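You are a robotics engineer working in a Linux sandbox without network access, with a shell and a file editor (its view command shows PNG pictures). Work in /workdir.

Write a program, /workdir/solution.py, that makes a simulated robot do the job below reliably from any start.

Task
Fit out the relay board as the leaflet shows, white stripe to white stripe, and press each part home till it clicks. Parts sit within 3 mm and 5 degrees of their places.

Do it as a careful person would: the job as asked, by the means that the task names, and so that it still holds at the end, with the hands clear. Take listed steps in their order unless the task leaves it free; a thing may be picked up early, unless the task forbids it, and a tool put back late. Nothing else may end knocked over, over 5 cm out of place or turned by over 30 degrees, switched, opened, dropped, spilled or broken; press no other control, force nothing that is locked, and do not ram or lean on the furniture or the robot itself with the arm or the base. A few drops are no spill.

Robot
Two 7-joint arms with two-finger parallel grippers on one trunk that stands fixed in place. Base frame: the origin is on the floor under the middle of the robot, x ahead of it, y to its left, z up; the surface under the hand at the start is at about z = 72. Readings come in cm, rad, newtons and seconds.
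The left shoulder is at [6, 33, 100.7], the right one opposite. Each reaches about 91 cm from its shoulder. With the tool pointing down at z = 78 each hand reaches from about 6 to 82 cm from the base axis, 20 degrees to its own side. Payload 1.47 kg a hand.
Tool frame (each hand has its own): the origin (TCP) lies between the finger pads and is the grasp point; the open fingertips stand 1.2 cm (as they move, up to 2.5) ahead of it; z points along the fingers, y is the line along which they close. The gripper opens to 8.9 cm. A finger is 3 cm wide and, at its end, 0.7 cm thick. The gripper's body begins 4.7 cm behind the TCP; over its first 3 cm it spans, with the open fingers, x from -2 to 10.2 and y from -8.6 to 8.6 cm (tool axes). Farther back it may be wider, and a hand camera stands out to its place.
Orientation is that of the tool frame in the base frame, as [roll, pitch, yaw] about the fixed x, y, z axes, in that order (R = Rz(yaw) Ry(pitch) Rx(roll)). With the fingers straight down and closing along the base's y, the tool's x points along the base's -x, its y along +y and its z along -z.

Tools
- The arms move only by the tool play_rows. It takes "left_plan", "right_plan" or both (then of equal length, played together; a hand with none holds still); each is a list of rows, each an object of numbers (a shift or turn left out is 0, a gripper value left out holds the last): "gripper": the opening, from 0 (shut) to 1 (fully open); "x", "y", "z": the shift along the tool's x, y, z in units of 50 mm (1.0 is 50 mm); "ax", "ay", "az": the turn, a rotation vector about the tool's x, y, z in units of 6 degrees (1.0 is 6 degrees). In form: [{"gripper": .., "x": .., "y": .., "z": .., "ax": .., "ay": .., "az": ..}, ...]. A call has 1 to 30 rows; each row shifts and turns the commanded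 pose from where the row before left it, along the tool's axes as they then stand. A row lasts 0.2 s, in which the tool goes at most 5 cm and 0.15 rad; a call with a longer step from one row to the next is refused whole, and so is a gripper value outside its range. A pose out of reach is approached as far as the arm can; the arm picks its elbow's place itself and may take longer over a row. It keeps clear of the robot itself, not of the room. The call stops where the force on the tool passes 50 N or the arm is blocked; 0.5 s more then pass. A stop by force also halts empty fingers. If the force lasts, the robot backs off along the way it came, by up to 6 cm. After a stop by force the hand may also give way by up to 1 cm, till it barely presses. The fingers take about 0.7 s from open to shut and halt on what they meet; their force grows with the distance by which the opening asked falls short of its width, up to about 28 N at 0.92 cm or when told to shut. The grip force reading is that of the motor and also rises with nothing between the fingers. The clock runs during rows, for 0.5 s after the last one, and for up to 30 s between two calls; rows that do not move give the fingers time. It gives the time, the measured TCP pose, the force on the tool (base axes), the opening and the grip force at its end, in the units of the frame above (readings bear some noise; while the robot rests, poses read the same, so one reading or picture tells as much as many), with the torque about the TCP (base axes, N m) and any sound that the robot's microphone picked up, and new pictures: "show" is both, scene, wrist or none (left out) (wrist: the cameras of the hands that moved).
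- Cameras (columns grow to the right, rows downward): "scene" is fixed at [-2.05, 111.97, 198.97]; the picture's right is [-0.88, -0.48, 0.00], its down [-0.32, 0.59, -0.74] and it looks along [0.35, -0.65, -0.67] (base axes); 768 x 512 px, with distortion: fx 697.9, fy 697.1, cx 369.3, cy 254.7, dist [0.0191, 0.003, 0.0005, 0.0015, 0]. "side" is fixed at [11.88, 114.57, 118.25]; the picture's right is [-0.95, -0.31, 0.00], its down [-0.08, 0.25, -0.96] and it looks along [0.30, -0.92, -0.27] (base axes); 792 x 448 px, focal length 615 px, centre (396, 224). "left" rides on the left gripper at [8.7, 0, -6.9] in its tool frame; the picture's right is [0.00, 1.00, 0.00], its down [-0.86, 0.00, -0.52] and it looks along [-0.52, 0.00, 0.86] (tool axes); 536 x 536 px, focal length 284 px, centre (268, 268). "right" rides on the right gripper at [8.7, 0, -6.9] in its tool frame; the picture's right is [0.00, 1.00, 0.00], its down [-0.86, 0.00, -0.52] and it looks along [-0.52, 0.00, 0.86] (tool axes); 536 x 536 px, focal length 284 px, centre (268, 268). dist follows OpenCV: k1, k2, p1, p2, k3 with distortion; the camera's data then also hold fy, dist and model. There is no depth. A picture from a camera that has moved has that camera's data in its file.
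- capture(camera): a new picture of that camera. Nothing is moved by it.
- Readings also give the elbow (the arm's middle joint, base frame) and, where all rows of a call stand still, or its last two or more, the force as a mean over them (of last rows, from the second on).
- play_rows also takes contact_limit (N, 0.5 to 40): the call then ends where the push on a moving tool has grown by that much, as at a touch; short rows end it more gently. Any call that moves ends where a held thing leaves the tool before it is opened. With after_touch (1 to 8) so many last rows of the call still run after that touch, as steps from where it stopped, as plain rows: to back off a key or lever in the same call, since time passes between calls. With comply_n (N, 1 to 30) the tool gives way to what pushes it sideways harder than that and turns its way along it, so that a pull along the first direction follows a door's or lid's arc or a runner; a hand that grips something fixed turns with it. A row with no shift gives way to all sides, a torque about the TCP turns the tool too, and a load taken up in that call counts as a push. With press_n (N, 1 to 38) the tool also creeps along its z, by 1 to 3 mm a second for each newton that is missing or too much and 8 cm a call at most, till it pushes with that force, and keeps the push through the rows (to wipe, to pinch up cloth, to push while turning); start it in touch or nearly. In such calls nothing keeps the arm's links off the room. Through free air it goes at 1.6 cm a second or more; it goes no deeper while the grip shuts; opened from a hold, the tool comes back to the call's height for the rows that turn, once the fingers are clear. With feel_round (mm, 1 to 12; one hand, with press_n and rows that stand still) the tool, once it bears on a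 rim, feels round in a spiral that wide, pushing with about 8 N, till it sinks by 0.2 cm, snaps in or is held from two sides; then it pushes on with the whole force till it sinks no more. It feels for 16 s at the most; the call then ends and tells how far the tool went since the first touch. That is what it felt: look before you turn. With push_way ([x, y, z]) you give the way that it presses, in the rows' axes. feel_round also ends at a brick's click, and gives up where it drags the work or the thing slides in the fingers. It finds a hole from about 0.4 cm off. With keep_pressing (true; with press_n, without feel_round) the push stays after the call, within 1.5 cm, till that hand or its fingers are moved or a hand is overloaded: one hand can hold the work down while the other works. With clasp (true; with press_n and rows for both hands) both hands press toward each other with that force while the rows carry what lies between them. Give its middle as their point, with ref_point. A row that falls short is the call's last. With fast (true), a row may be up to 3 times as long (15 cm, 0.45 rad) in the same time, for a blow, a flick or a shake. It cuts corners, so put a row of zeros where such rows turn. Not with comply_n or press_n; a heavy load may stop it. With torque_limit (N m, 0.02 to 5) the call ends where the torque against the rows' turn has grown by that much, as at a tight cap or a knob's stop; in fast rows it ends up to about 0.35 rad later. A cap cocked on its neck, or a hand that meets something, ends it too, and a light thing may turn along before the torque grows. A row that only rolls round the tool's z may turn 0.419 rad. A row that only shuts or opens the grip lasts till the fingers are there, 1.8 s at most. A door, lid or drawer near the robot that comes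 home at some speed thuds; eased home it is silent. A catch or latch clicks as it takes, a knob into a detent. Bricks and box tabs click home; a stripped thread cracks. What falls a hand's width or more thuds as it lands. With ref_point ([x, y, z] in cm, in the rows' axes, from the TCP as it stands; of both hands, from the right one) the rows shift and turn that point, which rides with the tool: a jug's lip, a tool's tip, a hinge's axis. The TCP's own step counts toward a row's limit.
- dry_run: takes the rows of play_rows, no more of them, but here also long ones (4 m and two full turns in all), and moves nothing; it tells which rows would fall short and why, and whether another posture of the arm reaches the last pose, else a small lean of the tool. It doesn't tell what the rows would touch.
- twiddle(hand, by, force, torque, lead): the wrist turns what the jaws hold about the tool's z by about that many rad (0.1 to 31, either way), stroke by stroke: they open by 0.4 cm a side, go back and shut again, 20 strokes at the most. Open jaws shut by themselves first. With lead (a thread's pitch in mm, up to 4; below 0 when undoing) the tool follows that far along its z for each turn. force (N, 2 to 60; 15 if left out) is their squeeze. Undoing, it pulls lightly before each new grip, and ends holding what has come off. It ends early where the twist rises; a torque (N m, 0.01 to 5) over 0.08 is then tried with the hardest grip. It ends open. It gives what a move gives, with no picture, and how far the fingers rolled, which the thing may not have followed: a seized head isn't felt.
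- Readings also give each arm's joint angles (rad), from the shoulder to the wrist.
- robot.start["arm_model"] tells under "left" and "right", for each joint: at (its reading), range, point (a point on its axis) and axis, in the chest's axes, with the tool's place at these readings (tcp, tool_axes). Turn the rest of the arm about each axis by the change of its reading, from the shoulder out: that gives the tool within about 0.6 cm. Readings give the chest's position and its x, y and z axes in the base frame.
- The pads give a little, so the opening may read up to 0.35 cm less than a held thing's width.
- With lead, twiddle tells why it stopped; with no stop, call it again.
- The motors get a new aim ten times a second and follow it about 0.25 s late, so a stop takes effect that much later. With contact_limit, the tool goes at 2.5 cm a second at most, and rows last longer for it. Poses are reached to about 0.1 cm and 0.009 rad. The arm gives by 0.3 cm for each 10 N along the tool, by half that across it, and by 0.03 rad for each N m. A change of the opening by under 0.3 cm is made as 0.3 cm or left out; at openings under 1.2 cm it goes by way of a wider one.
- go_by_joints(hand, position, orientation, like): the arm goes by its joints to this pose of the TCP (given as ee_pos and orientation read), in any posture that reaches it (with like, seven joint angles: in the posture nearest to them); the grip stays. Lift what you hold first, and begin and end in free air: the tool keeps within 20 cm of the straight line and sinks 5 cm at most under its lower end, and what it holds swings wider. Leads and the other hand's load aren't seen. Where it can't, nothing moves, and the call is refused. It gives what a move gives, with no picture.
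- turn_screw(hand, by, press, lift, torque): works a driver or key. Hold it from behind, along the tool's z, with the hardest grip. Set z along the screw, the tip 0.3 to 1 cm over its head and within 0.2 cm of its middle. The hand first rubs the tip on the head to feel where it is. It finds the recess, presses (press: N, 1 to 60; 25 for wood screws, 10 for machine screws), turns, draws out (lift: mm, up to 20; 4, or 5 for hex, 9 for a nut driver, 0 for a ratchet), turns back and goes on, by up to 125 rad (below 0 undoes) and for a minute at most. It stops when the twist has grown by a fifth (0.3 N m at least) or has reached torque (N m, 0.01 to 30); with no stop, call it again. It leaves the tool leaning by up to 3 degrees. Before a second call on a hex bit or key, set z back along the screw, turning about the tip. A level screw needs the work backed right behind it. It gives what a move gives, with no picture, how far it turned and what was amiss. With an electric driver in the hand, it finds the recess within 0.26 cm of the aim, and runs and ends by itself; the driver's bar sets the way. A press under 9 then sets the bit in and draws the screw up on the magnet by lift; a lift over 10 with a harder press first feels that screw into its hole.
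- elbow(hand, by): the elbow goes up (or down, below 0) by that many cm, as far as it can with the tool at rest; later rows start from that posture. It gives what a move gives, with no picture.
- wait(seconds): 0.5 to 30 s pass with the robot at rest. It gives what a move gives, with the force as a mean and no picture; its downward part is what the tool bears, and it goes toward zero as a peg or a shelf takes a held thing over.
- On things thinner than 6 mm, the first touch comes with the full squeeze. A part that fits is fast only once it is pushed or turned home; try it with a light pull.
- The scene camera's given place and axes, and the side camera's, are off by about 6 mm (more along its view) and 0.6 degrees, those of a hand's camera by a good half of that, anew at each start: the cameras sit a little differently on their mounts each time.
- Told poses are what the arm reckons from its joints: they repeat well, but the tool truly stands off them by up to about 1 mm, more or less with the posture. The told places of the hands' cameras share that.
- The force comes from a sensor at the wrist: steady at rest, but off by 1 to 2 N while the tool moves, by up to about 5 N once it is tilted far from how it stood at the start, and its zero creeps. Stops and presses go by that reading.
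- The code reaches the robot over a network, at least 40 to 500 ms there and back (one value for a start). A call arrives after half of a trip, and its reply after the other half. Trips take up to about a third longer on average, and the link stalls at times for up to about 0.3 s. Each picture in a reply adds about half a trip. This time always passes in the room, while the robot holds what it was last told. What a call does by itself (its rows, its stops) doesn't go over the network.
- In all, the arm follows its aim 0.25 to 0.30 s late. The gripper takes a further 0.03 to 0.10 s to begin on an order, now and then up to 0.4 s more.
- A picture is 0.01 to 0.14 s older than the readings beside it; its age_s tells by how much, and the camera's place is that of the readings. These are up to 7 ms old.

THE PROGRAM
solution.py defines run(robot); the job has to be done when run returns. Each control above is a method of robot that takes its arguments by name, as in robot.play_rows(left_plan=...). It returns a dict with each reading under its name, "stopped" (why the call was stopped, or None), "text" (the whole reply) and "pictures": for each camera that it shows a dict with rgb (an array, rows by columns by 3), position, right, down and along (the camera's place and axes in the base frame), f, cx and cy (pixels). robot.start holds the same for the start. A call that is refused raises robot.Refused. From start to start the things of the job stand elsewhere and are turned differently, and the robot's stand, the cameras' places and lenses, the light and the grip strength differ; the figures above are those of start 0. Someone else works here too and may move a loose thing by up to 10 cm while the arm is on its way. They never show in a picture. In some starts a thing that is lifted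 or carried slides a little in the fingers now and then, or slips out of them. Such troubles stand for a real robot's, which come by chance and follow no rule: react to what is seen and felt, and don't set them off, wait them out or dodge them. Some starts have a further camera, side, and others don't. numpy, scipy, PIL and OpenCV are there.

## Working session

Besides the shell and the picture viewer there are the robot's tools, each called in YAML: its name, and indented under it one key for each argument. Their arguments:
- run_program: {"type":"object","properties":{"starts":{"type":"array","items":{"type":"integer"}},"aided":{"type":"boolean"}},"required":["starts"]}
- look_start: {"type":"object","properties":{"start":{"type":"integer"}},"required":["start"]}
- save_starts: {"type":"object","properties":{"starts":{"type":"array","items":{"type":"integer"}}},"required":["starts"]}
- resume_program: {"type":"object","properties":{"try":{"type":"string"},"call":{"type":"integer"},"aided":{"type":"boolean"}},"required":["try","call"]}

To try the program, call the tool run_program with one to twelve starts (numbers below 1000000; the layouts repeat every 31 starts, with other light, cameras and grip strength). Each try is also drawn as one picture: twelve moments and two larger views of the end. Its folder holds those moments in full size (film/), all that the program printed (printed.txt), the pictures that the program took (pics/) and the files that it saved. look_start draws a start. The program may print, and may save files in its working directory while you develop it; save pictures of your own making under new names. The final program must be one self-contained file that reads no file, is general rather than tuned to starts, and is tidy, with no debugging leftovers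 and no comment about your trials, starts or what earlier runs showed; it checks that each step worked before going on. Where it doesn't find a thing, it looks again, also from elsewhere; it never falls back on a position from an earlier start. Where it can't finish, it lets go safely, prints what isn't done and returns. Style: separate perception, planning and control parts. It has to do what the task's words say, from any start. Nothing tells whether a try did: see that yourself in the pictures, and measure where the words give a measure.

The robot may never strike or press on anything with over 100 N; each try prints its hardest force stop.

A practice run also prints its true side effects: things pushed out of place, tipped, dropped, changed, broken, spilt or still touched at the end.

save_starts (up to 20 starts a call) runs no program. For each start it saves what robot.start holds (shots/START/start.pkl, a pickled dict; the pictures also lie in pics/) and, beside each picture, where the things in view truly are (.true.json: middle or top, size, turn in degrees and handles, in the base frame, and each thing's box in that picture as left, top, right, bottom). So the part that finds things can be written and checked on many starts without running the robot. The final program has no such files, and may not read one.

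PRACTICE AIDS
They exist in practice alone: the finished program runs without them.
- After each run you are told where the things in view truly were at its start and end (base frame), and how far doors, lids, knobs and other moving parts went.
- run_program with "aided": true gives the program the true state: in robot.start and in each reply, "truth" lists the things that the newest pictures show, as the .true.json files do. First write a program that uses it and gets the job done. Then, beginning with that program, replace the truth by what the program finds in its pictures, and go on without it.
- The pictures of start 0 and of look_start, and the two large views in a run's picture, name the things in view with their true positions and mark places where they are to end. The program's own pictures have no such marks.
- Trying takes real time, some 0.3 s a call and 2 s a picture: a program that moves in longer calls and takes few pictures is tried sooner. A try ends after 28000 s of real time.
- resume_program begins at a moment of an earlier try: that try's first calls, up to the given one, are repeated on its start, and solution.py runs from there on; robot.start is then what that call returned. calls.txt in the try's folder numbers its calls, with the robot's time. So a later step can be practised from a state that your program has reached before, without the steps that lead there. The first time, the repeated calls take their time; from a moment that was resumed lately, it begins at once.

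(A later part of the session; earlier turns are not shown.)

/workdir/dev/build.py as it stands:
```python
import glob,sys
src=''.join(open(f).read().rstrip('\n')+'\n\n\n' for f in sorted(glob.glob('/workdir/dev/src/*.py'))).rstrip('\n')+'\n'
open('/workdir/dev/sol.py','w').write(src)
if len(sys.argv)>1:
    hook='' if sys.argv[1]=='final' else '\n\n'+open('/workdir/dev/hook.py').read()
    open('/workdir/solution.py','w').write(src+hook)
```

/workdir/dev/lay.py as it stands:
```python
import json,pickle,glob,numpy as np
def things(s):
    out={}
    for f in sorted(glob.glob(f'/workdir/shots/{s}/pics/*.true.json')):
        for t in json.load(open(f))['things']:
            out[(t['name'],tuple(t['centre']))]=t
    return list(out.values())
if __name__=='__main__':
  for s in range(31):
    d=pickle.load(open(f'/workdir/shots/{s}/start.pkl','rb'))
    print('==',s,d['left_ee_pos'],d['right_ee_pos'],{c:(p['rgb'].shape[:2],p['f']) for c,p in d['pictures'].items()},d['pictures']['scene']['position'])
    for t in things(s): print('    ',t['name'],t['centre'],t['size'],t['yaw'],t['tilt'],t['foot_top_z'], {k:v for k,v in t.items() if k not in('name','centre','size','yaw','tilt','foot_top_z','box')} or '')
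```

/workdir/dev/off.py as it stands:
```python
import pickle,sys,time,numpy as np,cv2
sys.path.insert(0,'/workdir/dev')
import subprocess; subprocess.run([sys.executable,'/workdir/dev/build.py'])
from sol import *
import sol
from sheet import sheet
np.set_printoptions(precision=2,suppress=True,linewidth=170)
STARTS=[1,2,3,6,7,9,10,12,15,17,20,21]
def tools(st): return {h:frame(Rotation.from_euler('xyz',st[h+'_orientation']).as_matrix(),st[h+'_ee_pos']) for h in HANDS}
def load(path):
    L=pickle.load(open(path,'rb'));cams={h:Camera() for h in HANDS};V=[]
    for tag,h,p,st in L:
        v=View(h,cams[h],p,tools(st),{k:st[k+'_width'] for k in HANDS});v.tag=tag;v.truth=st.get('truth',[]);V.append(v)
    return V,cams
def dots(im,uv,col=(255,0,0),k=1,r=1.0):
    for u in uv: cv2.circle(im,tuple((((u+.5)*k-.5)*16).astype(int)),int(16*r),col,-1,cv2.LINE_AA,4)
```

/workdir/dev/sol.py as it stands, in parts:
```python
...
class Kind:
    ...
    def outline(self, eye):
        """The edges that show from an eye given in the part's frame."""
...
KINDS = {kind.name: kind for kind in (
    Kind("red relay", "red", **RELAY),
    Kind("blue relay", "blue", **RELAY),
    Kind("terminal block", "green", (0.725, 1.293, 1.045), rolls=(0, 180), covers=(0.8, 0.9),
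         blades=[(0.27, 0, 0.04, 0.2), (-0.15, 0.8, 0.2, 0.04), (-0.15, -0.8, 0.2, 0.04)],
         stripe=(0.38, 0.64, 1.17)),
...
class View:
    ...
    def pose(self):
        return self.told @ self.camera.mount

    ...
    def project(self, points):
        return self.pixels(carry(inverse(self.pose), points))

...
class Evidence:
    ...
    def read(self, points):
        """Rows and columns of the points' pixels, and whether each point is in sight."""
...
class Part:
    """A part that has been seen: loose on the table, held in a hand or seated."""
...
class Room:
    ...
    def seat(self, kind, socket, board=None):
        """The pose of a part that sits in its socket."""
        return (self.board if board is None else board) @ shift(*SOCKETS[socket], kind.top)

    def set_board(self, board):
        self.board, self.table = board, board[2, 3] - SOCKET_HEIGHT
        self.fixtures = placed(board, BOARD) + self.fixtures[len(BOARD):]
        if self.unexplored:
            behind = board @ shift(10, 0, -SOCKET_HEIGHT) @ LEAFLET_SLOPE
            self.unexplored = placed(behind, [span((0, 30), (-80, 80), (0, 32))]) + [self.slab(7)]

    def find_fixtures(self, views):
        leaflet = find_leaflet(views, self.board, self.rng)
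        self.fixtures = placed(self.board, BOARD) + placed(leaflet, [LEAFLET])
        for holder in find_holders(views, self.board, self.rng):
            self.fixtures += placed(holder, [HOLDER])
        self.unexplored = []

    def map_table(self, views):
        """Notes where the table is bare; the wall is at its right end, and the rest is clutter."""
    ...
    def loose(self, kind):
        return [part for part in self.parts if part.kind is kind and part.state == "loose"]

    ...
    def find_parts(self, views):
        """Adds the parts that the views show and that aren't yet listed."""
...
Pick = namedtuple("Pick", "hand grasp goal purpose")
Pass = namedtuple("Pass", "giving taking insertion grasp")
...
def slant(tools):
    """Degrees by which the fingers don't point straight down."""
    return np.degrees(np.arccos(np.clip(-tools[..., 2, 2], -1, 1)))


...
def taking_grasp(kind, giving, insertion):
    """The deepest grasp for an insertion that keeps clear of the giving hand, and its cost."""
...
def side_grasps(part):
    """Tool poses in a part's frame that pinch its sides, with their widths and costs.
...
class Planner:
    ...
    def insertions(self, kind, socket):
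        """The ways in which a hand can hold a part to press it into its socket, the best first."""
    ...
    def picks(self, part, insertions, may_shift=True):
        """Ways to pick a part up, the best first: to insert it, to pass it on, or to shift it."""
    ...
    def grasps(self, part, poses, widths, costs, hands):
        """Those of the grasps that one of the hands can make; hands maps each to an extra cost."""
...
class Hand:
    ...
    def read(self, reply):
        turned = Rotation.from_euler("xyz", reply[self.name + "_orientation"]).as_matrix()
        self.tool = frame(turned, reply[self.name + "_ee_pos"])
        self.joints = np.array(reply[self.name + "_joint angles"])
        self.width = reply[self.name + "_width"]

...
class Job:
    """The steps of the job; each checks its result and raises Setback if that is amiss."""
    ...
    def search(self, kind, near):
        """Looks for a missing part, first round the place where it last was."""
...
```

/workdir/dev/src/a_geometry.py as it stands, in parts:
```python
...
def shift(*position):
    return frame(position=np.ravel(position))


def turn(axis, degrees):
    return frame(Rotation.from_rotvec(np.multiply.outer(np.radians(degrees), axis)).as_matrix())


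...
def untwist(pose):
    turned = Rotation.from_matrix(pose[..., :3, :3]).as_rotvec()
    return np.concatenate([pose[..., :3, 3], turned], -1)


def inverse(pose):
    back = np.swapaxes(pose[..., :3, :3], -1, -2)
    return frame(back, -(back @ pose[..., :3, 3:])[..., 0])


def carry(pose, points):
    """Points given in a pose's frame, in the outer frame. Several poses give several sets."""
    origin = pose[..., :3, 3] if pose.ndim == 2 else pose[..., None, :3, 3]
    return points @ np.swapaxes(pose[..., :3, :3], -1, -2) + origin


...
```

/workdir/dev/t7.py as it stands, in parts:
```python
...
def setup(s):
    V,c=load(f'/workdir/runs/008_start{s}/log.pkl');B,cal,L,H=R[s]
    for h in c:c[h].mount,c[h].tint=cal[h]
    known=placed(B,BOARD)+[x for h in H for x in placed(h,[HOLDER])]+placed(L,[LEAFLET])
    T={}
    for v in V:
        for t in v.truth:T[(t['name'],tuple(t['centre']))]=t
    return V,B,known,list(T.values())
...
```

```bash
cd /workdir; cat > dev/hook.py <<'EOF'
# ---- development hook (not part of the final program)
import pickle as _pickle, time as _time, traceback as _tb
np.set_printoptions(precision=2, suppress=True, linewidth=200)
_TN = {'red relay': 'red relay', 'blue relay': 'blue relay', 'terminal block': 'terminal block',
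       'fuse': 'yellow fuse', 'capacitor': 'large capacitor'}


class _Dev:
    log = None; calls = []; t = 0; n = 0; truth = []; depth = 0; ims = []; labels = []; dumps = []


def _log(*a):
    _Dev.log.write('%3d %6.1f %s%s\n' % (_Dev.n, _Dev.t, '  ' * _Dev.depth, ' '.join(map(str, a)))); _Dev.log.flush()


def _err(kind, pose):
    T = [t for t in _Dev.truth if t['name'] == _TN[kind.name]]
    if not T: return 'no truth'
    c = carry(pose, np.array([0, 0, -0.55]))
    t = min(T, key=lambda t: np.linalg.norm(t['centre'] - c)); z = pose[:3, 2]
    tilt = np.degrees(np.arccos(np.clip(z[2], -1, 1)))
    az = np.degrees(np.arctan2(z[1], z[0])) if tilt > 30 else np.degrees(np.arctan2(pose[1, 0], pose[0, 0]))
    return 'err %s dyaw %.0f tilt %.1f (true %s)' % (c - t['centre'], (t['yaw'] - az + 180) % 360 - 180, tilt, t['tilt'])


def _overlay(kind, pose, v, label):
    c = v.project(pose[:3, 3]); r = max(8, int(3.6 * v.focal / np.linalg.norm(v.eye - pose[:3, 3]))); k = 200 / (2 * r)
    M = np.array([[k, 0, 100 - k * c[0]], [0, k, 100 - k * c[1]]]); im = cv2.warpAffine(v.raw, M, (200, 200), flags=cv2.INTER_CUBIC)
    im = (255 * (im / 255.) ** 0.7).astype(np.uint8)
    o = kind.outline(carry(inverse(pose), v.eye)); p = v.project(carry(pose, o[:, :3]))
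    for u, sg in zip(p, o[:, 6]):
        u = ((u - c) * k + 100).round().astype(int)
        if (u >= 0).all() and (u < 199).all(): im[u[1]:u[1] + 2, u[0]:u[0] + 2] = (255, 0, 255) if sg else (0, 255, 255)
    cv2.putText(im, label, (2, 14), 0, 0.45, (255, 255, 0), 1)
    _Dev.ims.append(im)


class _Spy:
    def __init__(self, robot):
        self.robot, self.start, self.Refused = robot, robot.start, robot.Refused
        _Dev.calls.append(('start', {}, {k: v for k, v in robot.start.items() if k != 'pictures'}))

    def __getattr__(self, name):
        def call(**kw):
            try:
                r = getattr(self.robot, name)(**kw)
            except self.Refused as e:
                _Dev.calls.append((name, kw, str(e))); _log('REFUSED', name, str(e)[:300]); raise
            _Dev.n += 1; _Dev.t = r.get('t', _Dev.t)
            keep = dict(r)
            if r.get('pictures'):
                keep['pictures'] = {c: dict(p, rgb=cv2.imencode('.png', p['rgb'])[1]) for c, p in r['pictures'].items()}
                _Dev.truth = r.get('truth', [])
            _Dev.calls.append((name, kw, keep))
            if name != 'capture':
                h = kw.get('hand') or ('left' if 'left_plan' in kw else 'right')
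                opts = {k: v for k, v in kw.items() if k in ('contact_limit', 'press_n', 'feel_round')}
                extra = [l for l in r['text'].split('\n') if re.search('heard|felt|sank|short|slid|touch', l)]
                if name == 'go_by_joints':
                    opts = 'dq %.2f' % np.abs(np.array(r[h + '_joint angles']) - kw['like']).max()
                _log('.', name[:4], h[0], np.array(r[h + '_ee_pos']), 'F', np.round(r[h + '_contact_force'], 0), 'w', r[h + '_width'], opts or '', r['stopped'] or '', ' | '.join(extra)[:200])
            return r
        return call


def _show(a):
    if isinstance(a, Hand): return a.name
    if isinstance(a, Part): return '%s@%s' % (a.kind.name, a.place)
    if isinstance(a, Kind): return a.name
    if isinstance(a, str): return a
    if isinstance(a, Pick): return 'Pick(%s %s slant %.0f spare %.2f)' % (a.hand.name, a.purpose, slant(a.goal.tool), a.grasp.opening - a.grasp.width)
    if isinstance(a, Pass): return 'Pass(roll %d lean %d)' % (a.insertion.roll, a.insertion.lean)
    return ''


def _trace(cls, name):
    f = getattr(cls, name)

    def g(self, *a, **k):
        _log('>', name, *map(_show, a)); _Dev.depth += 1; t0 = _time.process_time()
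        try:
            r = f(self, *a, **k)
        except Setback as e:
            _Dev.depth -= 1; _log('< SETBACK', name, e); raise
        _Dev.depth -= 1; _log('<', name, _show(r), 'cpu %.1f' % (_time.process_time() - t0)); return r
    setattr(cls, name, g)


for _n in 'survey search inspect pick set_down present pass_on line_up insert confirm fit finish clear_way check_all'.split():
    if hasattr(Job, _n): _trace(Job, _n)


def _sight(name):
    f = getattr(Finder, name)

    def g(self, x, *a, **k):
        s = f(self, x, *a, **k)
        _log('  %s %s %dv' % (name, self.kind.name, len(self.views)), s.pose[:3, 3], 'fill', s.fill, 'sup %.2f stripe %.2f' % (s.support, s.stripe), _err(self.kind, s.pose))
        for v in self.views[:2]: _overlay(self.kind, s.pose, v, '%d %s %.2f' % (_Dev.n, name, s.support))
        return s
    setattr(Finder, name, g)


_sight('near'); _sight('anyhow')
_sight_load = Job.sight_load


def _sl(self, hand, views, *a, **k):
    before = hand.load_pose; r = _sight_load(self, hand, views, *a, **k)
    d = untwist(inverse(before) @ hand.load_pose)
    _log('  load moved', d[:3], np.degrees(d[3:]), _err(hand.load.part.kind, hand.load_pose)); return r


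Job.sight_load = _sl
_line_up = Job.line_up


def _lu(self, hand, socket, seat, *a, **k):
    r = _line_up(self, hand, socket, seat, *a, **k); _log('  seat', r[:3, 3], 'moved', r[:3, 3] - seat[:3, 3]); return r


Job.line_up = _lu
_run = run


def run(robot, save=True):
    _Dev.log = open('log.txt', 'w')
    try:
        _run(_Spy(robot))
    except Exception:
        _log(_tb.format_exc()); print('CRASH', _tb.format_exc()[-600:])
    finally:
        if save:
            _pickle.dump(_Dev.calls, open('calls.pkl', 'wb'))
        for i in range(0, len(_Dev.ims), 48):
            ims = _Dev.ims[i:i + 48]; ims += [ims[0] * 0] * (-len(ims) % 8)
            cv2.imwrite('fits%d.jpg' % (i // 48), np.vstack([np.hstack(ims[j:j + 8]) for j in range(0, len(ims), 8)])[..., ::-1])
EOF
python dev/build.py dev; python -c "import ast;ast.parse(open('solution.py').read())"; cd dev; python - <<'EOF'
from t7 import *
import types
st=pickle.load(open(f'/workdir/shots/1/start.pkl','rb'))
s=7
V,B,known,T=setup(s)
st=pickle.load(open(f'/workdir/shots/{s}/start.pkl','rb'))
job=Job(types.SimpleNamespace(start=st));room=job.room;P=job.planner
room.set_board(B);V=[v for v in V if v.tag in('survey','board')]
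room.map_table(V);room.find_fixtures([v for v in V if v.tag=='survey']);room.map_table([]);room.find_parts(V)
for h in job.hands: h.joints=P.rests[h].joints;h.tool=P.rests[h].tool
k=KINDS['fuse'];part=room.loose(k)[0];print(part.pose)
ins=P.insertions(k,'FUSE');print([(round(i.cost,1),i.hand.name,i.roll,i.lean) for i in ins][:20])
poses,w,c,pa=side_grasps(part);print(len(poses),pa.sum(),set(w[pa]))
for hand,grasp,goal in itertools.islice(P.grasps(part,poses[pa],w[pa],c[pa],{h:0 for h in job.hands}),8):
    print(hand.name,grasp.width,grasp.pose[:3,3],grasp.pose[:3,2],[taking_grasp(k,grasp,i)[1] for i in ins if i.hand is not hand][:10])
EOF
```

```text
[[ 0.21  0.31 -0.93 53.03]
 [ 0.05 -0.95 -0.31 -3.85]
 [-0.98  0.02 -0.22 72.85]
 [ 0.    0.    0.    1.  ]]
[(np.float64(0.1), 'right', 90, 0), (np.float64(0.1), 'right', 270, 0), (np.float64(0.5), 'right', 0, 0), (np.float64(0.7), 'right', 180, 0), (np.float64(0.8), 'left', 90, -8), (np.float64(0.8), 'left', 270, 8), (np.float64(0.8), 'right', 90, 8), (np.float64(0.8), 'right', 90, -8), (np.float64(0.8), 'right', 270, 8), (np.float64(0.8), 'right', 270, -8), (np.float64(1.2), 'left', 0, 8), (np.float64(1.2), 'left', 180, -8), (np.float64(1.2), 'right', 0, 8), (np.float64(1.2), 'right', 0, -8), (np.float64(1.3), 'right', 180, -8), (np.float64(1.5), 'right', 180, 8), (np.float64(1.5), 'left', 90, -16), (np.float64(1.5), 'left', 270, 16), (np.float64(1.6), 'right', 90, 16), (np.float64(1.6), 'right', 90, -16)]
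1352 135 {np.float64(2.96)}
```

```bash
cd /workdir/dev; cat > t12.py <<'EOF'
from t7 import *
import types
s=7
V,B,known,T=setup(s)
st=pickle.load(open(f'/workdir/shots/{s}/start.pkl','rb'))
job=Job(types.SimpleNamespace(start=st));room=job.room;P=job.planner
room.set_board(B);V=[v for v in V if v.tag in('survey','board')]
room.map_table(V);room.find_fixtures([v for v in V if v.tag=='survey']);room.map_table([])
for h in job.hands: h.joints=P.rests[h].joints;h.tool=P.rests[h].tool
for name,sock,pose in [('fuse','FUSE',shift(44,0,72.48)@turn(Z,180)@turn(Y,84)),('fuse','FUSE',shift(44,0,72.48)@turn(Z,30)@turn(Y,84)),('fuse','FUSE',shift(44,0,73.48)@turn(Z,180)@turn(Y,90)@turn(Z,90)),('terminal block','24 V IN',shift(44,0,72.73)@turn(Z,180)@turn(Y,90)),('terminal block','24 V IN',shift(44,0,72.73)@turn(Z,180)@turn(Y,90)@turn(Z,180))]:
  k=KINDS[name];part=Part(k,pose);room.parts=[part]
  ins=P.insertions(k,sock)
  poses,w,c,pa=side_grasps(part);print(name,len(poses),pa.sum(),set(w[pa]))
  for hand,grasp,goal in itertools.islice(P.grasps(part,poses[pa],w[pa],c[pa],{h:0 for h in job.hands}),4):
    print(hand.name,grasp.width,grasp.pose[:3,3],grasp.pose[:3,2],[taking_grasp(k,grasp,i)[1] for i in ins if i.hand is not hand][:10])
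  p=next(P.picks(part,ins),None);print(p and p.purpose)
EOF
python t12.py
```

```text
fuse 1392 138 {np.float64(2.96)}
left 2.96 [-2.39  0.   -1.51] [ 1.   -0.   -0.09] [0, 0, 0, 0, 0.30000000000000004, 0.30000000000000004, 0.30000000000000004, 0.30000000000000004, 0.30000000000000004, 0]
right 2.96 [-2.39  0.   -1.51] [ 1.   -0.   -0.09] [0.30000000000000004, 0.30000000000000004, 0.30000000000000004, 0.30000000000000004, 0.6000000000000001, 0.6000000000000001, 0.6000000000000001, None]
left 2.96 [-2.39  0.   -1.35] [ 0.98 -0.   -0.17] [0.6000000000000001, 0.6000000000000001, 0.30000000000000004, 0.30000000000000004, 0.6000000000000001, 0.6000000000000001, 0.6000000000000001, 0.6000000000000001, 0.6000000000000001, 0]
right 2.96 [-2.39  0.   -1.35] [ 0.98 -0.   -0.17] [0.6000000000000001, 0.6000000000000001, 0.6000000000000001, None, 0.8999999999999999, 0.8999999999999999, 0.8999999999999999, None]
pass
fuse 1392 138 {np.float64(2.96)}
left 2.96 [-2.39  0.   -1.51] [ 1.   -0.   -0.09] [0, 0, 0, 0, 0.30000000000000004, 0.30000000000000004, 0.30000000000000004, 0.30000000000000004, 0.30000000000000004, 0]
left 2.96 [-2.39  0.   -1.35] [ 0.98 -0.   -0.17] [0.6000000000000001, 0.6000000000000001, 0.30000000000000004, 0.30000000000000004, 0.6000000000000001, 0.6000000000000001, 0.6000000000000001, 0.6000000000000001, 0.6000000000000001, 0]
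right 2.96 [-2.39  0.   -1.51] [ 1.   -0.   -0.09] [0.30000000000000004, 0.30000000000000004, 0.30000000000000004, 0.30000000000000004, 0.6000000000000001, 0.6000000000000001, 0.6000000000000001, None]
right 2.96 [-2.39  0.   -1.35] [ 0.98 -0.   -0.17] [0.6000000000000001, 0.6000000000000001, 0.6000000000000001, None, 0.8999999999999999, 0.8999999999999999, 0.8999999999999999, None]
pass
fuse 6220 854 {np.float64(1.19)}
left 1.19 [ 0.    1.19 -1.69] [-0. -1.  0.] [0, 0, 0, 0, 0, 0, 0, 0, 0, 0]
right 1.19 [ 0.    1.19 -1.69] [-0. -1.  0.] [0, 0, 0, 0, 0.8999999999999999, 0.30000000000000004, 0.30000000000000004, 0.30000000000000004]
left 1.19 [ 0.    1.31 -1.65] [-0.   -1.   -0.09] [0, 0, 0, 0, 0, 0, 0, 0, 0.30000000000000004, 0.30000000000000004]
right 1.19 [ 0.    1.31 -1.65] [-0.   -1.   -0.09] [0, 0, 0.30000000000000004, 0.30000000000000004, None, 0.30000000000000004, 0.6000000000000001, 0.6000000000000001]
pass
terminal block 1840 156 {np.float64(2.586)}
left 2.586 [-1.98  0.   -1.74] [ 1. -0.  0.] [0, 0, 0, 0, 0, 0, 0, 0, 0, 0]
right 2.586 [-1.98  0.   -1.74] [ 1. -0.  0.] [0, 0, 0, 0, 0, 0, 0, 0, 0, 0]
left 2.586 [-2.1  0.  -1.6] [ 1.   -0.   -0.09] [0, 0, 0, 0, 0.30000000000000004, 0.30000000000000004, 0.30000000000000004, 0.30000000000000004, 0, 0]
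right 2.586 [-2.1  0.  -1.6] [ 1.   -0.   -0.09] [0, 0, 0, 0, 0.30000000000000004, 0.30000000000000004, 0.30000000000000004, 0.30000000000000004, 0, 0]
pass
terminal block 1840 156 {np.float64(2.586)}
left 2.586 [ 1.98  0.   -1.74] [-1.  0.  0.] [0, 0, 0, 0, 0, 0, 0, 0, 0, 0]
right 2.586 [ 1.98  0.   -1.74] [-1.  0.  0.] [0, 0, 0, 0, 0, 0, 0, 0, 0, 0]
left 2.586 [ 2.1  0.  -1.6] [-1.    0.   -0.09] [0, 0, 0, 0, 0.30000000000000004, 0.30000000000000004, 0.30000000000000004, 0.30000000000000004, 0, 0]
right 2.586 [ 2.1  0.  -1.6] [-1.    0.   -0.09] [0, 0, 0, 0, 0.30000000000000004, 0.30000000000000004, 0.30000000000000004, 0.30000000000000004, 0, 0]
pass
```

run_program:
  starts: [0]
  aided: true

```text
start 0: the program ran to its end; ended at 741 s after 328 calls; force stops 0; side effects: none; picture: runs/009_start0/film.png
truly, at the start (base frame, cm): red relay middle [63.4, -36.6, 73.4], turned -24.0 degrees; blue relay middle [51.3, 32.4, 73.4], turned 69.0 degrees; blue relay middle [42.6, 10.5, 73.4], turned -76.0 degrees; blue relay middle [43.8, -24.5, 73.4], turned -148.0 degrees; terminal block middle [51.6, 17.5, 72.7], turned -21.0 degrees; yellow fuse middle [46.9, 5.2, 72.5], turned -64.0 degrees; large capacitor middle [75.1, -30.3, 73.5], turned -149.0 degrees; right parts holder middle [63.0, -24.5, 72.8], turned -90.0 degrees; left parts holder middle [63.0, 20.5, 72.8], turned -90.0 degrees
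truly, at the end (base frame, cm): red relay middle [69.5, 6.1, 75.5], turned -90.0 degrees; blue relay middle [69.5, -10.0, 75.5], turned -90.0 degrees; blue relay middle [69.5, 0.7, 75.5], turned -90.0 degrees; blue relay middle [69.5, -4.6, 75.5], turned -90.0 degrees; terminal block middle [62.9, 4.8, 75.2], turned -90.0 degrees; yellow fuse middle [62.9, -2.0, 75.2], turned -90.0 degrees; large capacitor middle [62.9, -8.8, 76.1], turned -90.0 degrees; new coil middle [61.5, 42.5, 74.5], turned -65.0 degrees; right parts holder middle [63.0, -24.5, 72.8], turned -90.0 degrees; left parts holder middle [63.0, 20.5, 72.8], turned -90.0 degrees; star knob middle [61.2, 65.0, 80.3], turned -90.0 degrees
FUSE: the fuse doesn't go into FUSE; trying again
All parts are pressed home.
```

View /workdir/runs/009_start0/film.png

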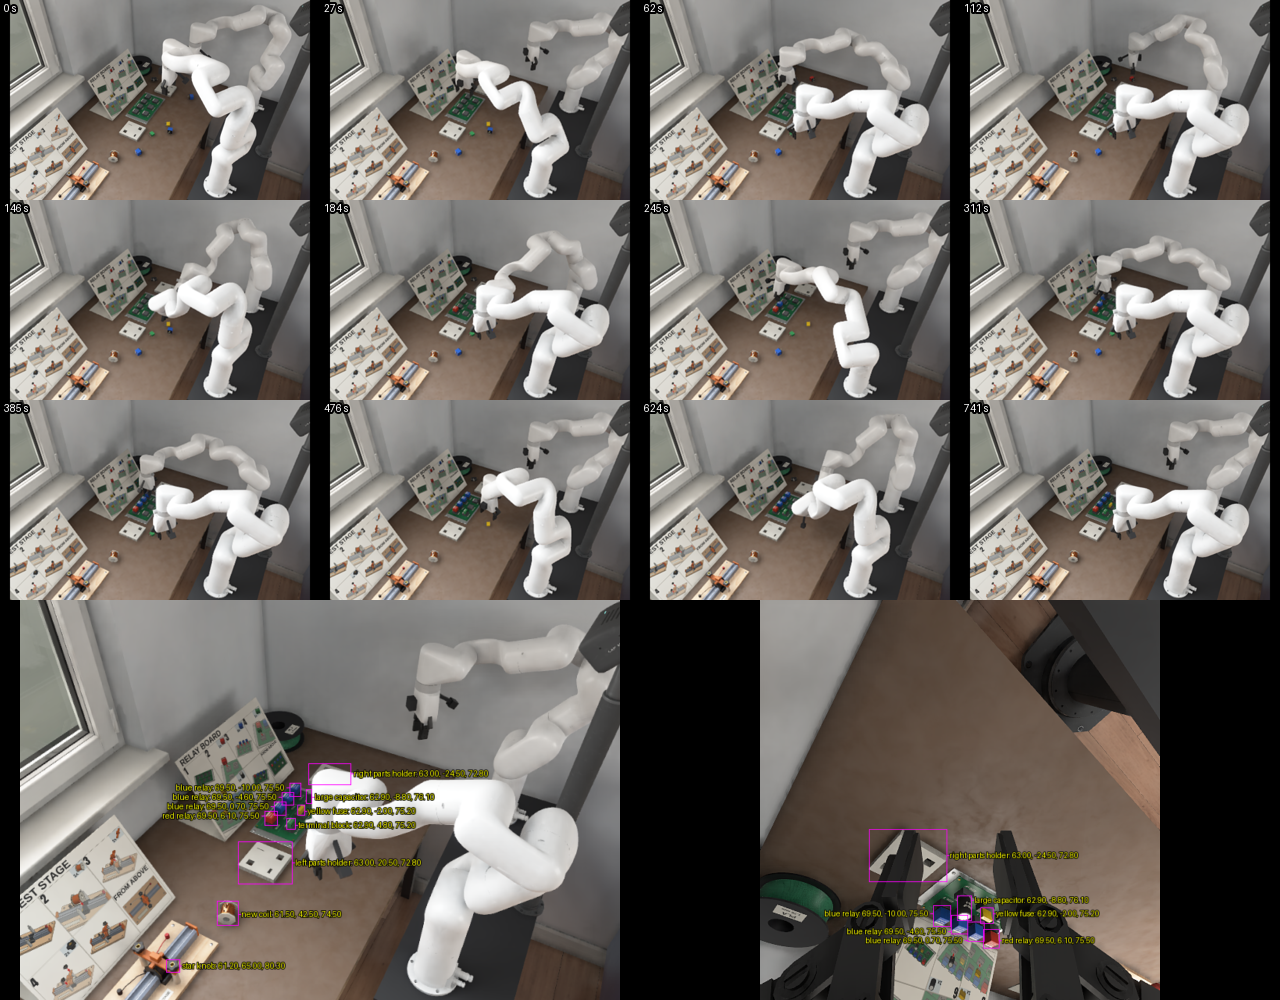

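```bash
cd /workdir/runs/009_start0; ls; grep -v '^ *[0-9]* *[0-9.]* *\. go_b' log.txt | cut -c1-190 | head -120
```

```text
calls.pkl
calls.txt
film
film.png
fits0.jpg
fits1.jpg
log.txt
pics
printed.txt
solution.py
  0    0.0 > survey
 37   87.7     anyhow red relay 3v [ 63.93 -36.86  73.37] fill [1.12 0.88 0.95] sup 0.80 stripe 0.00 err [ 0.02 -0.04 -0.03] dyaw -0 tilt 90.2 (true 90)
 37   87.7     anyhow blue relay 3v [42.73 10.1  73.35] fill [1.24 0.72 0.93] sup 0.87 stripe 0.78 err [-0.01  0.13 -0.05] dyaw -1 tilt 90.9 (true 90)
 37   87.7     anyhow blue relay 3v [ 43.33 -24.74  73.38] fill [1.29 0.89 0.92] sup 0.72 stripe 0.00 err [-0.01  0.05 -0.02] dyaw 0 tilt 89.7 (true 90)
 37   87.7     anyhow blue relay 3v [51.51 33.05 73.41] fill [1.29 1.49 0.82] sup 0.73 stripe 0.00 err [0.01 0.14 0.03] dyaw 0 tilt 91.3 (true 90)
 37   87.7     anyhow terminal block 3v [51.38 17.03 72.84] fill [0.91 0.91 1.13] sup 0.71 stripe 0.00 err [-0.02  0.04  0.16] dyaw 90 tilt 92.3 (true 90)
 37   87.7     anyhow fuse 3v [46.48  5.03 72.5 ] fill [1.33 1.43 1.41] sup 0.85 stripe 1.00 err [ 0.07  0.07 -0.02] dyaw 89 tilt 87.8 (true 86)
 37   87.7     anyhow capacitor 3v [ 75.55 -29.97  73.53] fill [0.97 0.63 0.83] sup 0.76 stripe 0.01 err [-0.02  0.04  0.02] dyaw 179 tilt 88.9 (true 90)
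 37   87.7 < survey  cpu 22.0
 37   87.7 > fit red relay MAIN
 37   87.7   > pick red relay@[ 63.93 -36.86  73.37] 
 37   87.7     > inspect red relay@[ 63.93 -36.86  73.37] right
 41  115.7         near red relay 2v [ 63.93 -36.91  73.35] fill [1.17 1.24] sup 0.79 stripe 0.47 err [ 0.02 -0.09 -0.05] dyaw -0 tilt 90.1 (true 90)
 41  115.7         anyhow red relay 2v [ 63.93 -36.91  73.35] fill [1.17 1.24] sup 0.79 stripe 0.47 err [ 0.02 -0.09 -0.05] dyaw -0 tilt 90.1 (true 90)
 41  115.7     < inspect  cpu 1.1
 42  119.3     . play r [ 63.9  -36.63  82.34] F [ 0. -0. -0.] w 3.96   
 45  129.0     . play r [ 62.41 -36.2   74.61] F [-0. -0. -0.] w 3.96 {'contact_limit': 6}  
 46  130.3     . play r [ 62.39 -36.21  74.63] F [-0. -0. -0.] w 2.81   
 47  131.9     . play r [ 62.38 -36.2   81.63] F [-0. -0. -1.] w 2.81   
 47  131.9   < pick Pick(right pass slant 0 spare 1.20) cpu 2.0
 47  131.9   > pass_on right 
 47  131.9     > present right 
 49  139.4       . play l [36.05 32.96 98.02] F [ 0. -0.  0.] w 8.88   
 50  144.7     < present Pass(roll 0 lean 0) cpu 0.2
 52  144.7       near red relay 2v [45.02 -0.06 82.06] fill [0.56 0.3 ] sup 0.78 stripe 0.68 err [ 0.02 -0.05 -0.03] dyaw -180 tilt 45.7 (true 45)
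 52  144.7       load moved [ 0.02 -0.06 -0.04] [-0.66 -0.27  0.36] err [ 0.02 -0.04 -0.03] dyaw 180 tilt 45.7 (true 45)
 53  147.8     . play l [44.93  6.16 88.19] F [ 0. -1.  0.] w 4.05   
 54  151.2     . play l [44.99  1.86 84.03] F [ 0. -1.  0.] w 4.05 {'contact_limit': 6}  
 55  152.9     . play l [44.98  1.85 83.96] F [ 0. -2.  1.] w 2.81   
 56  154.2     . play r [45.   -2.03 81.7 ] F [ 0. -0. -0.] w 3.8   
 57  155.6     . play r [44.99 -6.32 85.89] F [-0. -0. -0.] w 3.8   
 57  155.6   < pass_on left cpu 0.6
 57  155.6   > insert left MAIN
 59  161.3     > line_up left MAIN 
 60  163.9       . play l [69.48  6.15 80.55] F [ 0. -0. -0.] w 2.81 {'contact_limit': 5}  
 61  163.9         near red relay 1v [69.34  6.24 77.66] fill [0.32] sup 0.86 stripe 0.82 err [-0.05  0.14 -0.09] dyaw -90 tilt 1.4 (true 1)
 61  163.9         load moved [-0.17  0.05 -0.2 ] [ 0.61 -1.09 -0.11] err [-0.05  0.14 -0.09] dyaw -90 tilt 1.4 (true 1)
 61  163.9     < line_up  cpu 0.2
 61  163.9       seat [69.5   6.27 76.02] moved [-0.    0.09  0.01]
 62  165.9     . play l [69.69  6.19 80.53] F [ 0.  0. -1.] w 2.81   
 63  168.4     . play l [69.69  6.21 79.5 ] F [-0.  0. -0.] w 2.81 {'contact_limit': 4} stopped in row 8 (left hand): the force on the tool changed by as much as was asked; the commanded pos
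 64  171.4     . play l [69.68  6.21 78.77] F [-13.   6.  22.] w 2.81 {'press_n': 22}  heard: snap
 65  173.6     . play l [69.67  6.22 78.77] F [-0.  0. -0.] w 3.89   
 66  175.1     . play l [69.66  6.22 83.2 ] F [ 0. -0.  0.] w 3.89   
 67  175.1     > confirm red relay@[69.5   6.27 76.02]  
 67  175.1         near red relay 1v [69.83  6.28 76.37] fill [0.67] sup 0.78 stripe 0.89 err [0.34 0.18 0.32] dyaw -90 tilt 0.9 (true 2)
 67  175.1     < confirm  cpu 0.1
 67  175.1   < insert  cpu 0.4
 67  175.1 < fit  cpu 3.2
 67  175.1 > fit blue relay COIL 1
 67  175.1   > pick blue relay@[42.73 10.1  73.35] 
 67  175.1     > inspect blue relay@[42.73 10.1  73.35] right
 69  181.3       . play r [ 36.   -32.93  97.99] F [ 0. -0.  0.] w 8.83   
 73  187.3         near blue relay 2v [42.75  9.96 73.36] fill [1.09 1.09] sup 0.77 stripe 0.20 err [ 0.02 -0.01 -0.04] dyaw -1 tilt 90.2 (true 90)
 73  187.3         anyhow blue relay 2v [42.76  9.95 73.38] fill [1.08 1.11] sup 0.77 stripe 0.09 err [ 0.02 -0.02 -0.01] dyaw -0 tilt 90.7 (true 90)
 73  187.3         near fuse 2v [46.49  4.92 72.57] fill [1.5  1.42] sup 0.82 stripe 1.00 err [ 0.09 -0.04  0.04] dyaw 90 tilt 86.8 (true 86)
 73  187.3     < inspect  cpu 1.3
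 74  191.0     . play r [42.83 10.34 82.37] F [ 0. -1.  0.] w 3.91   
 77  200.5     . play r [42.37 11.5  74.67] F [ 0. -0. -0.] w 3.91 {'contact_limit': 6}  
 78  202.1     . play r [42.35 11.51 74.69] F [ 0. -0. -0.] w 2.81   
 79  203.6     . play r [42.37 11.55 81.69] F [ 0. -0. -0.] w 2.81   
 79  203.6   < pick Pick(right pass slant 1 spare 1.20) cpu 2.1
 79  203.6   > pass_on right 
 79  203.6     > present right 
 81  209.3       . play l [35.98 33.   97.97] F [ 0. -0. -0.] w 8.88   
 82  214.0     < present Pass(roll 0 lean 8) cpu 0.2
 84  214.0       near blue relay 2v [45.03  0.02 81.96] fill [0.64 0.48] sup 0.74 stripe 0.68 err [ 0.03  0.04 -0.04] dyaw 180 tilt 44.0 (true 45)
 84  214.0       load moved [ 0.08  0.1  -0.08] [ 0.56 -0.19 -0.32] err [ 0.04  0.08 -0.09] dyaw 180 tilt 44.3 (true 45)
 85  217.0     . play l [43.83  6.16 88.22] F [ 0. -1.  0.] w 4.0   
 86  220.3     . play l [44.7   2.09 84.02] F [ 0. -1.  0.] w 4.0 {'contact_limit': 6}  
 87  221.7     . play l [44.68  2.08 84.03] F [ 0. -1.  0.] w 2.81   
 88  223.1     . play r [44.99 -2.01 81.77] F [ 0. -0. -0.] w 3.8   
 89  224.6     . play r [44.97 -6.31 86.  ] F [ 0. -0. -0.] w 3.8   
 89  224.6   < pass_on left cpu 0.5
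 89  224.6   > insert left COIL 1
 92  232.1     > line_up left COIL 1 
 93  234.7       . play l [69.15  0.74 80.73] F [-0. -0. -0.] w 2.81 {'contact_limit': 5}  
 94  234.7         near blue relay 1v [69.48  0.83 77.75] fill [0.54] sup 0.78 stripe 0.96 err [-0.01  0.23 -0.2 ] dyaw -90 tilt 1.1 (true 0)
 94  234.7         load moved [-0.03  0.04 -0.05] [-0.68 -0.92  0.13] err [-0.01  0.23 -0.2 ] dyaw -90 tilt 1.1 (true 0)
 94  234.7     < line_up  cpu 0.2
 94  234.7       seat [69.45  0.93 75.78] moved [-0.05  0.15 -0.22]
 95  236.7     . play l [69.2   0.85 80.43] F [-0.  0. -0.] w 2.81   
 96  239.2     . play l [69.24  0.8  79.52] F [ 1. -1. -0.] w 2.81 {'contact_limit': 4} stopped in row 8 (left hand): the force on the tool changed by as much as was asked; the commanded pos
 97  242.1     . play l [69.25  0.8  78.8 ] F [-12.   4.  22.] w 2.81 {'press_n': 22}  heard: snap
 98  243.9     . play l [69.3   0.78 78.73] F [ 0. -0. -0.] w 3.89   
 99  245.4     . play l [69.26  0.91 83.16] F [-0.  0.  0.] w 3.89   
100  245.4     > confirm blue relay@[69.45  0.93 75.78]  
100  245.4         near blue relay 1v [69.65  0.92 76.06] fill [0.71] sup 0.79 stripe 0.82 err [0.15 0.22 0.01] dyaw -90 tilt 0.6 (true 0)
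100  245.4     < confirm  cpu 0.1
100  245.4   < insert  cpu 0.5
100  245.4 < fit  cpu 3.3
100  245.4 > fit blue relay COIL 2
100  245.4   > pick blue relay@[ 43.33 -24.74  73.38] 
100  245.4     > inspect blue relay@[ 43.33 -24.74  73.38] left
101  248.3       . play l [69.25  0.91 83.14] F [-0.  0. -0.] w 8.88   
107  257.4         near blue relay 2v [ 43.34 -24.58  73.21] fill [1.05 1.18] sup 0.75 stripe 0.18 err [ 0.01  0.21 -0.19] dyaw 0 tilt 90.4 (true 90)
107  257.4         anyhow blue relay 2v [ 43.34 -24.58  73.21] fill [1.05 1.18] sup 0.75 stripe 0.19 err [ 0.01  0.21 -0.19] dyaw 0 tilt 90.4 (true 90)
107  257.4     < inspect  cpu 1.2
108  260.8     . play l [ 42.53 -23.16  82.2 ] F [-0.  0.  0.] w 3.91   
109  262.4     . play l [ 42.52 -23.16  82.2 ] F [-0.  0.  0.] w 3.91   
110  263.9     . play l [ 42.52 -23.16  82.2 ] F [-0.  0. -0.] w 3.91   
111  265.6     . play l [ 42.52 -23.16  82.2 ] F [-0. -0.  0.] w 3.91   
115  277.8     . play l [ 44.66 -23.7   74.99] F [ 0. -0.  0.] w 3.91 {'contact_limit': 6}  
116  279.4     . play l [ 44.67 -23.68  75.06] F [ 0. -0.  0.] w 2.81   
117  280.8     . play l [ 44.62 -23.58  81.98] F [-0. -0. -1.] w 2.81   
117  280.8   < pick Pick(left pass slant 6 spare 1.20) cpu 3.4
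117  280.8   > pass_on left 
117  280.8     > present left 
119  285.5       . play r [ 36.01 -32.98  98.  ] F [ 0. -1. -0.] w 8.88   
120  288.3     < present Pass(roll 90 lean 0) cpu 0.2
122  288.3       near blue relay 2v [45.07 -0.07 82.19] fill [ 0.61 -0.25] sup 0.66 stripe 0.84 err [-0.03 -0.21 -0.03] dyaw -179 tilt 41.1 (true 45)
122  288.3       load moved [-0.02 -0.06  0.17] [4.01 0.6  4.65] err [-0.04 -0.24 -0.04] dyaw -180 tilt 41.3 (true 45)
123  291.3     . play r [45.04 -6.14 88.21] F [ 0. -0.  0.] w 4.0   
124  294.6     . play r [45.02 -1.85 84.2 ] F [ 0. -0.  0.] w 4.0 {'contact_limit': 6}  
125  295.9     . play r [45.04 -1.89 84.21] F [ 1. -0.  0.] w 2.81   
126  297.3     . play l [45.06  2.35 82.07] F [ 0. -1. -0.] w 3.8   
127  298.7     . play l [44.94  6.68 86.26] F [-0. -0.  0.] w 3.8   
127  298.7   < pass_on right cpu 0.5
127  298.7   > insert right COIL 2
129  306.3     > line_up right COIL 2 
```

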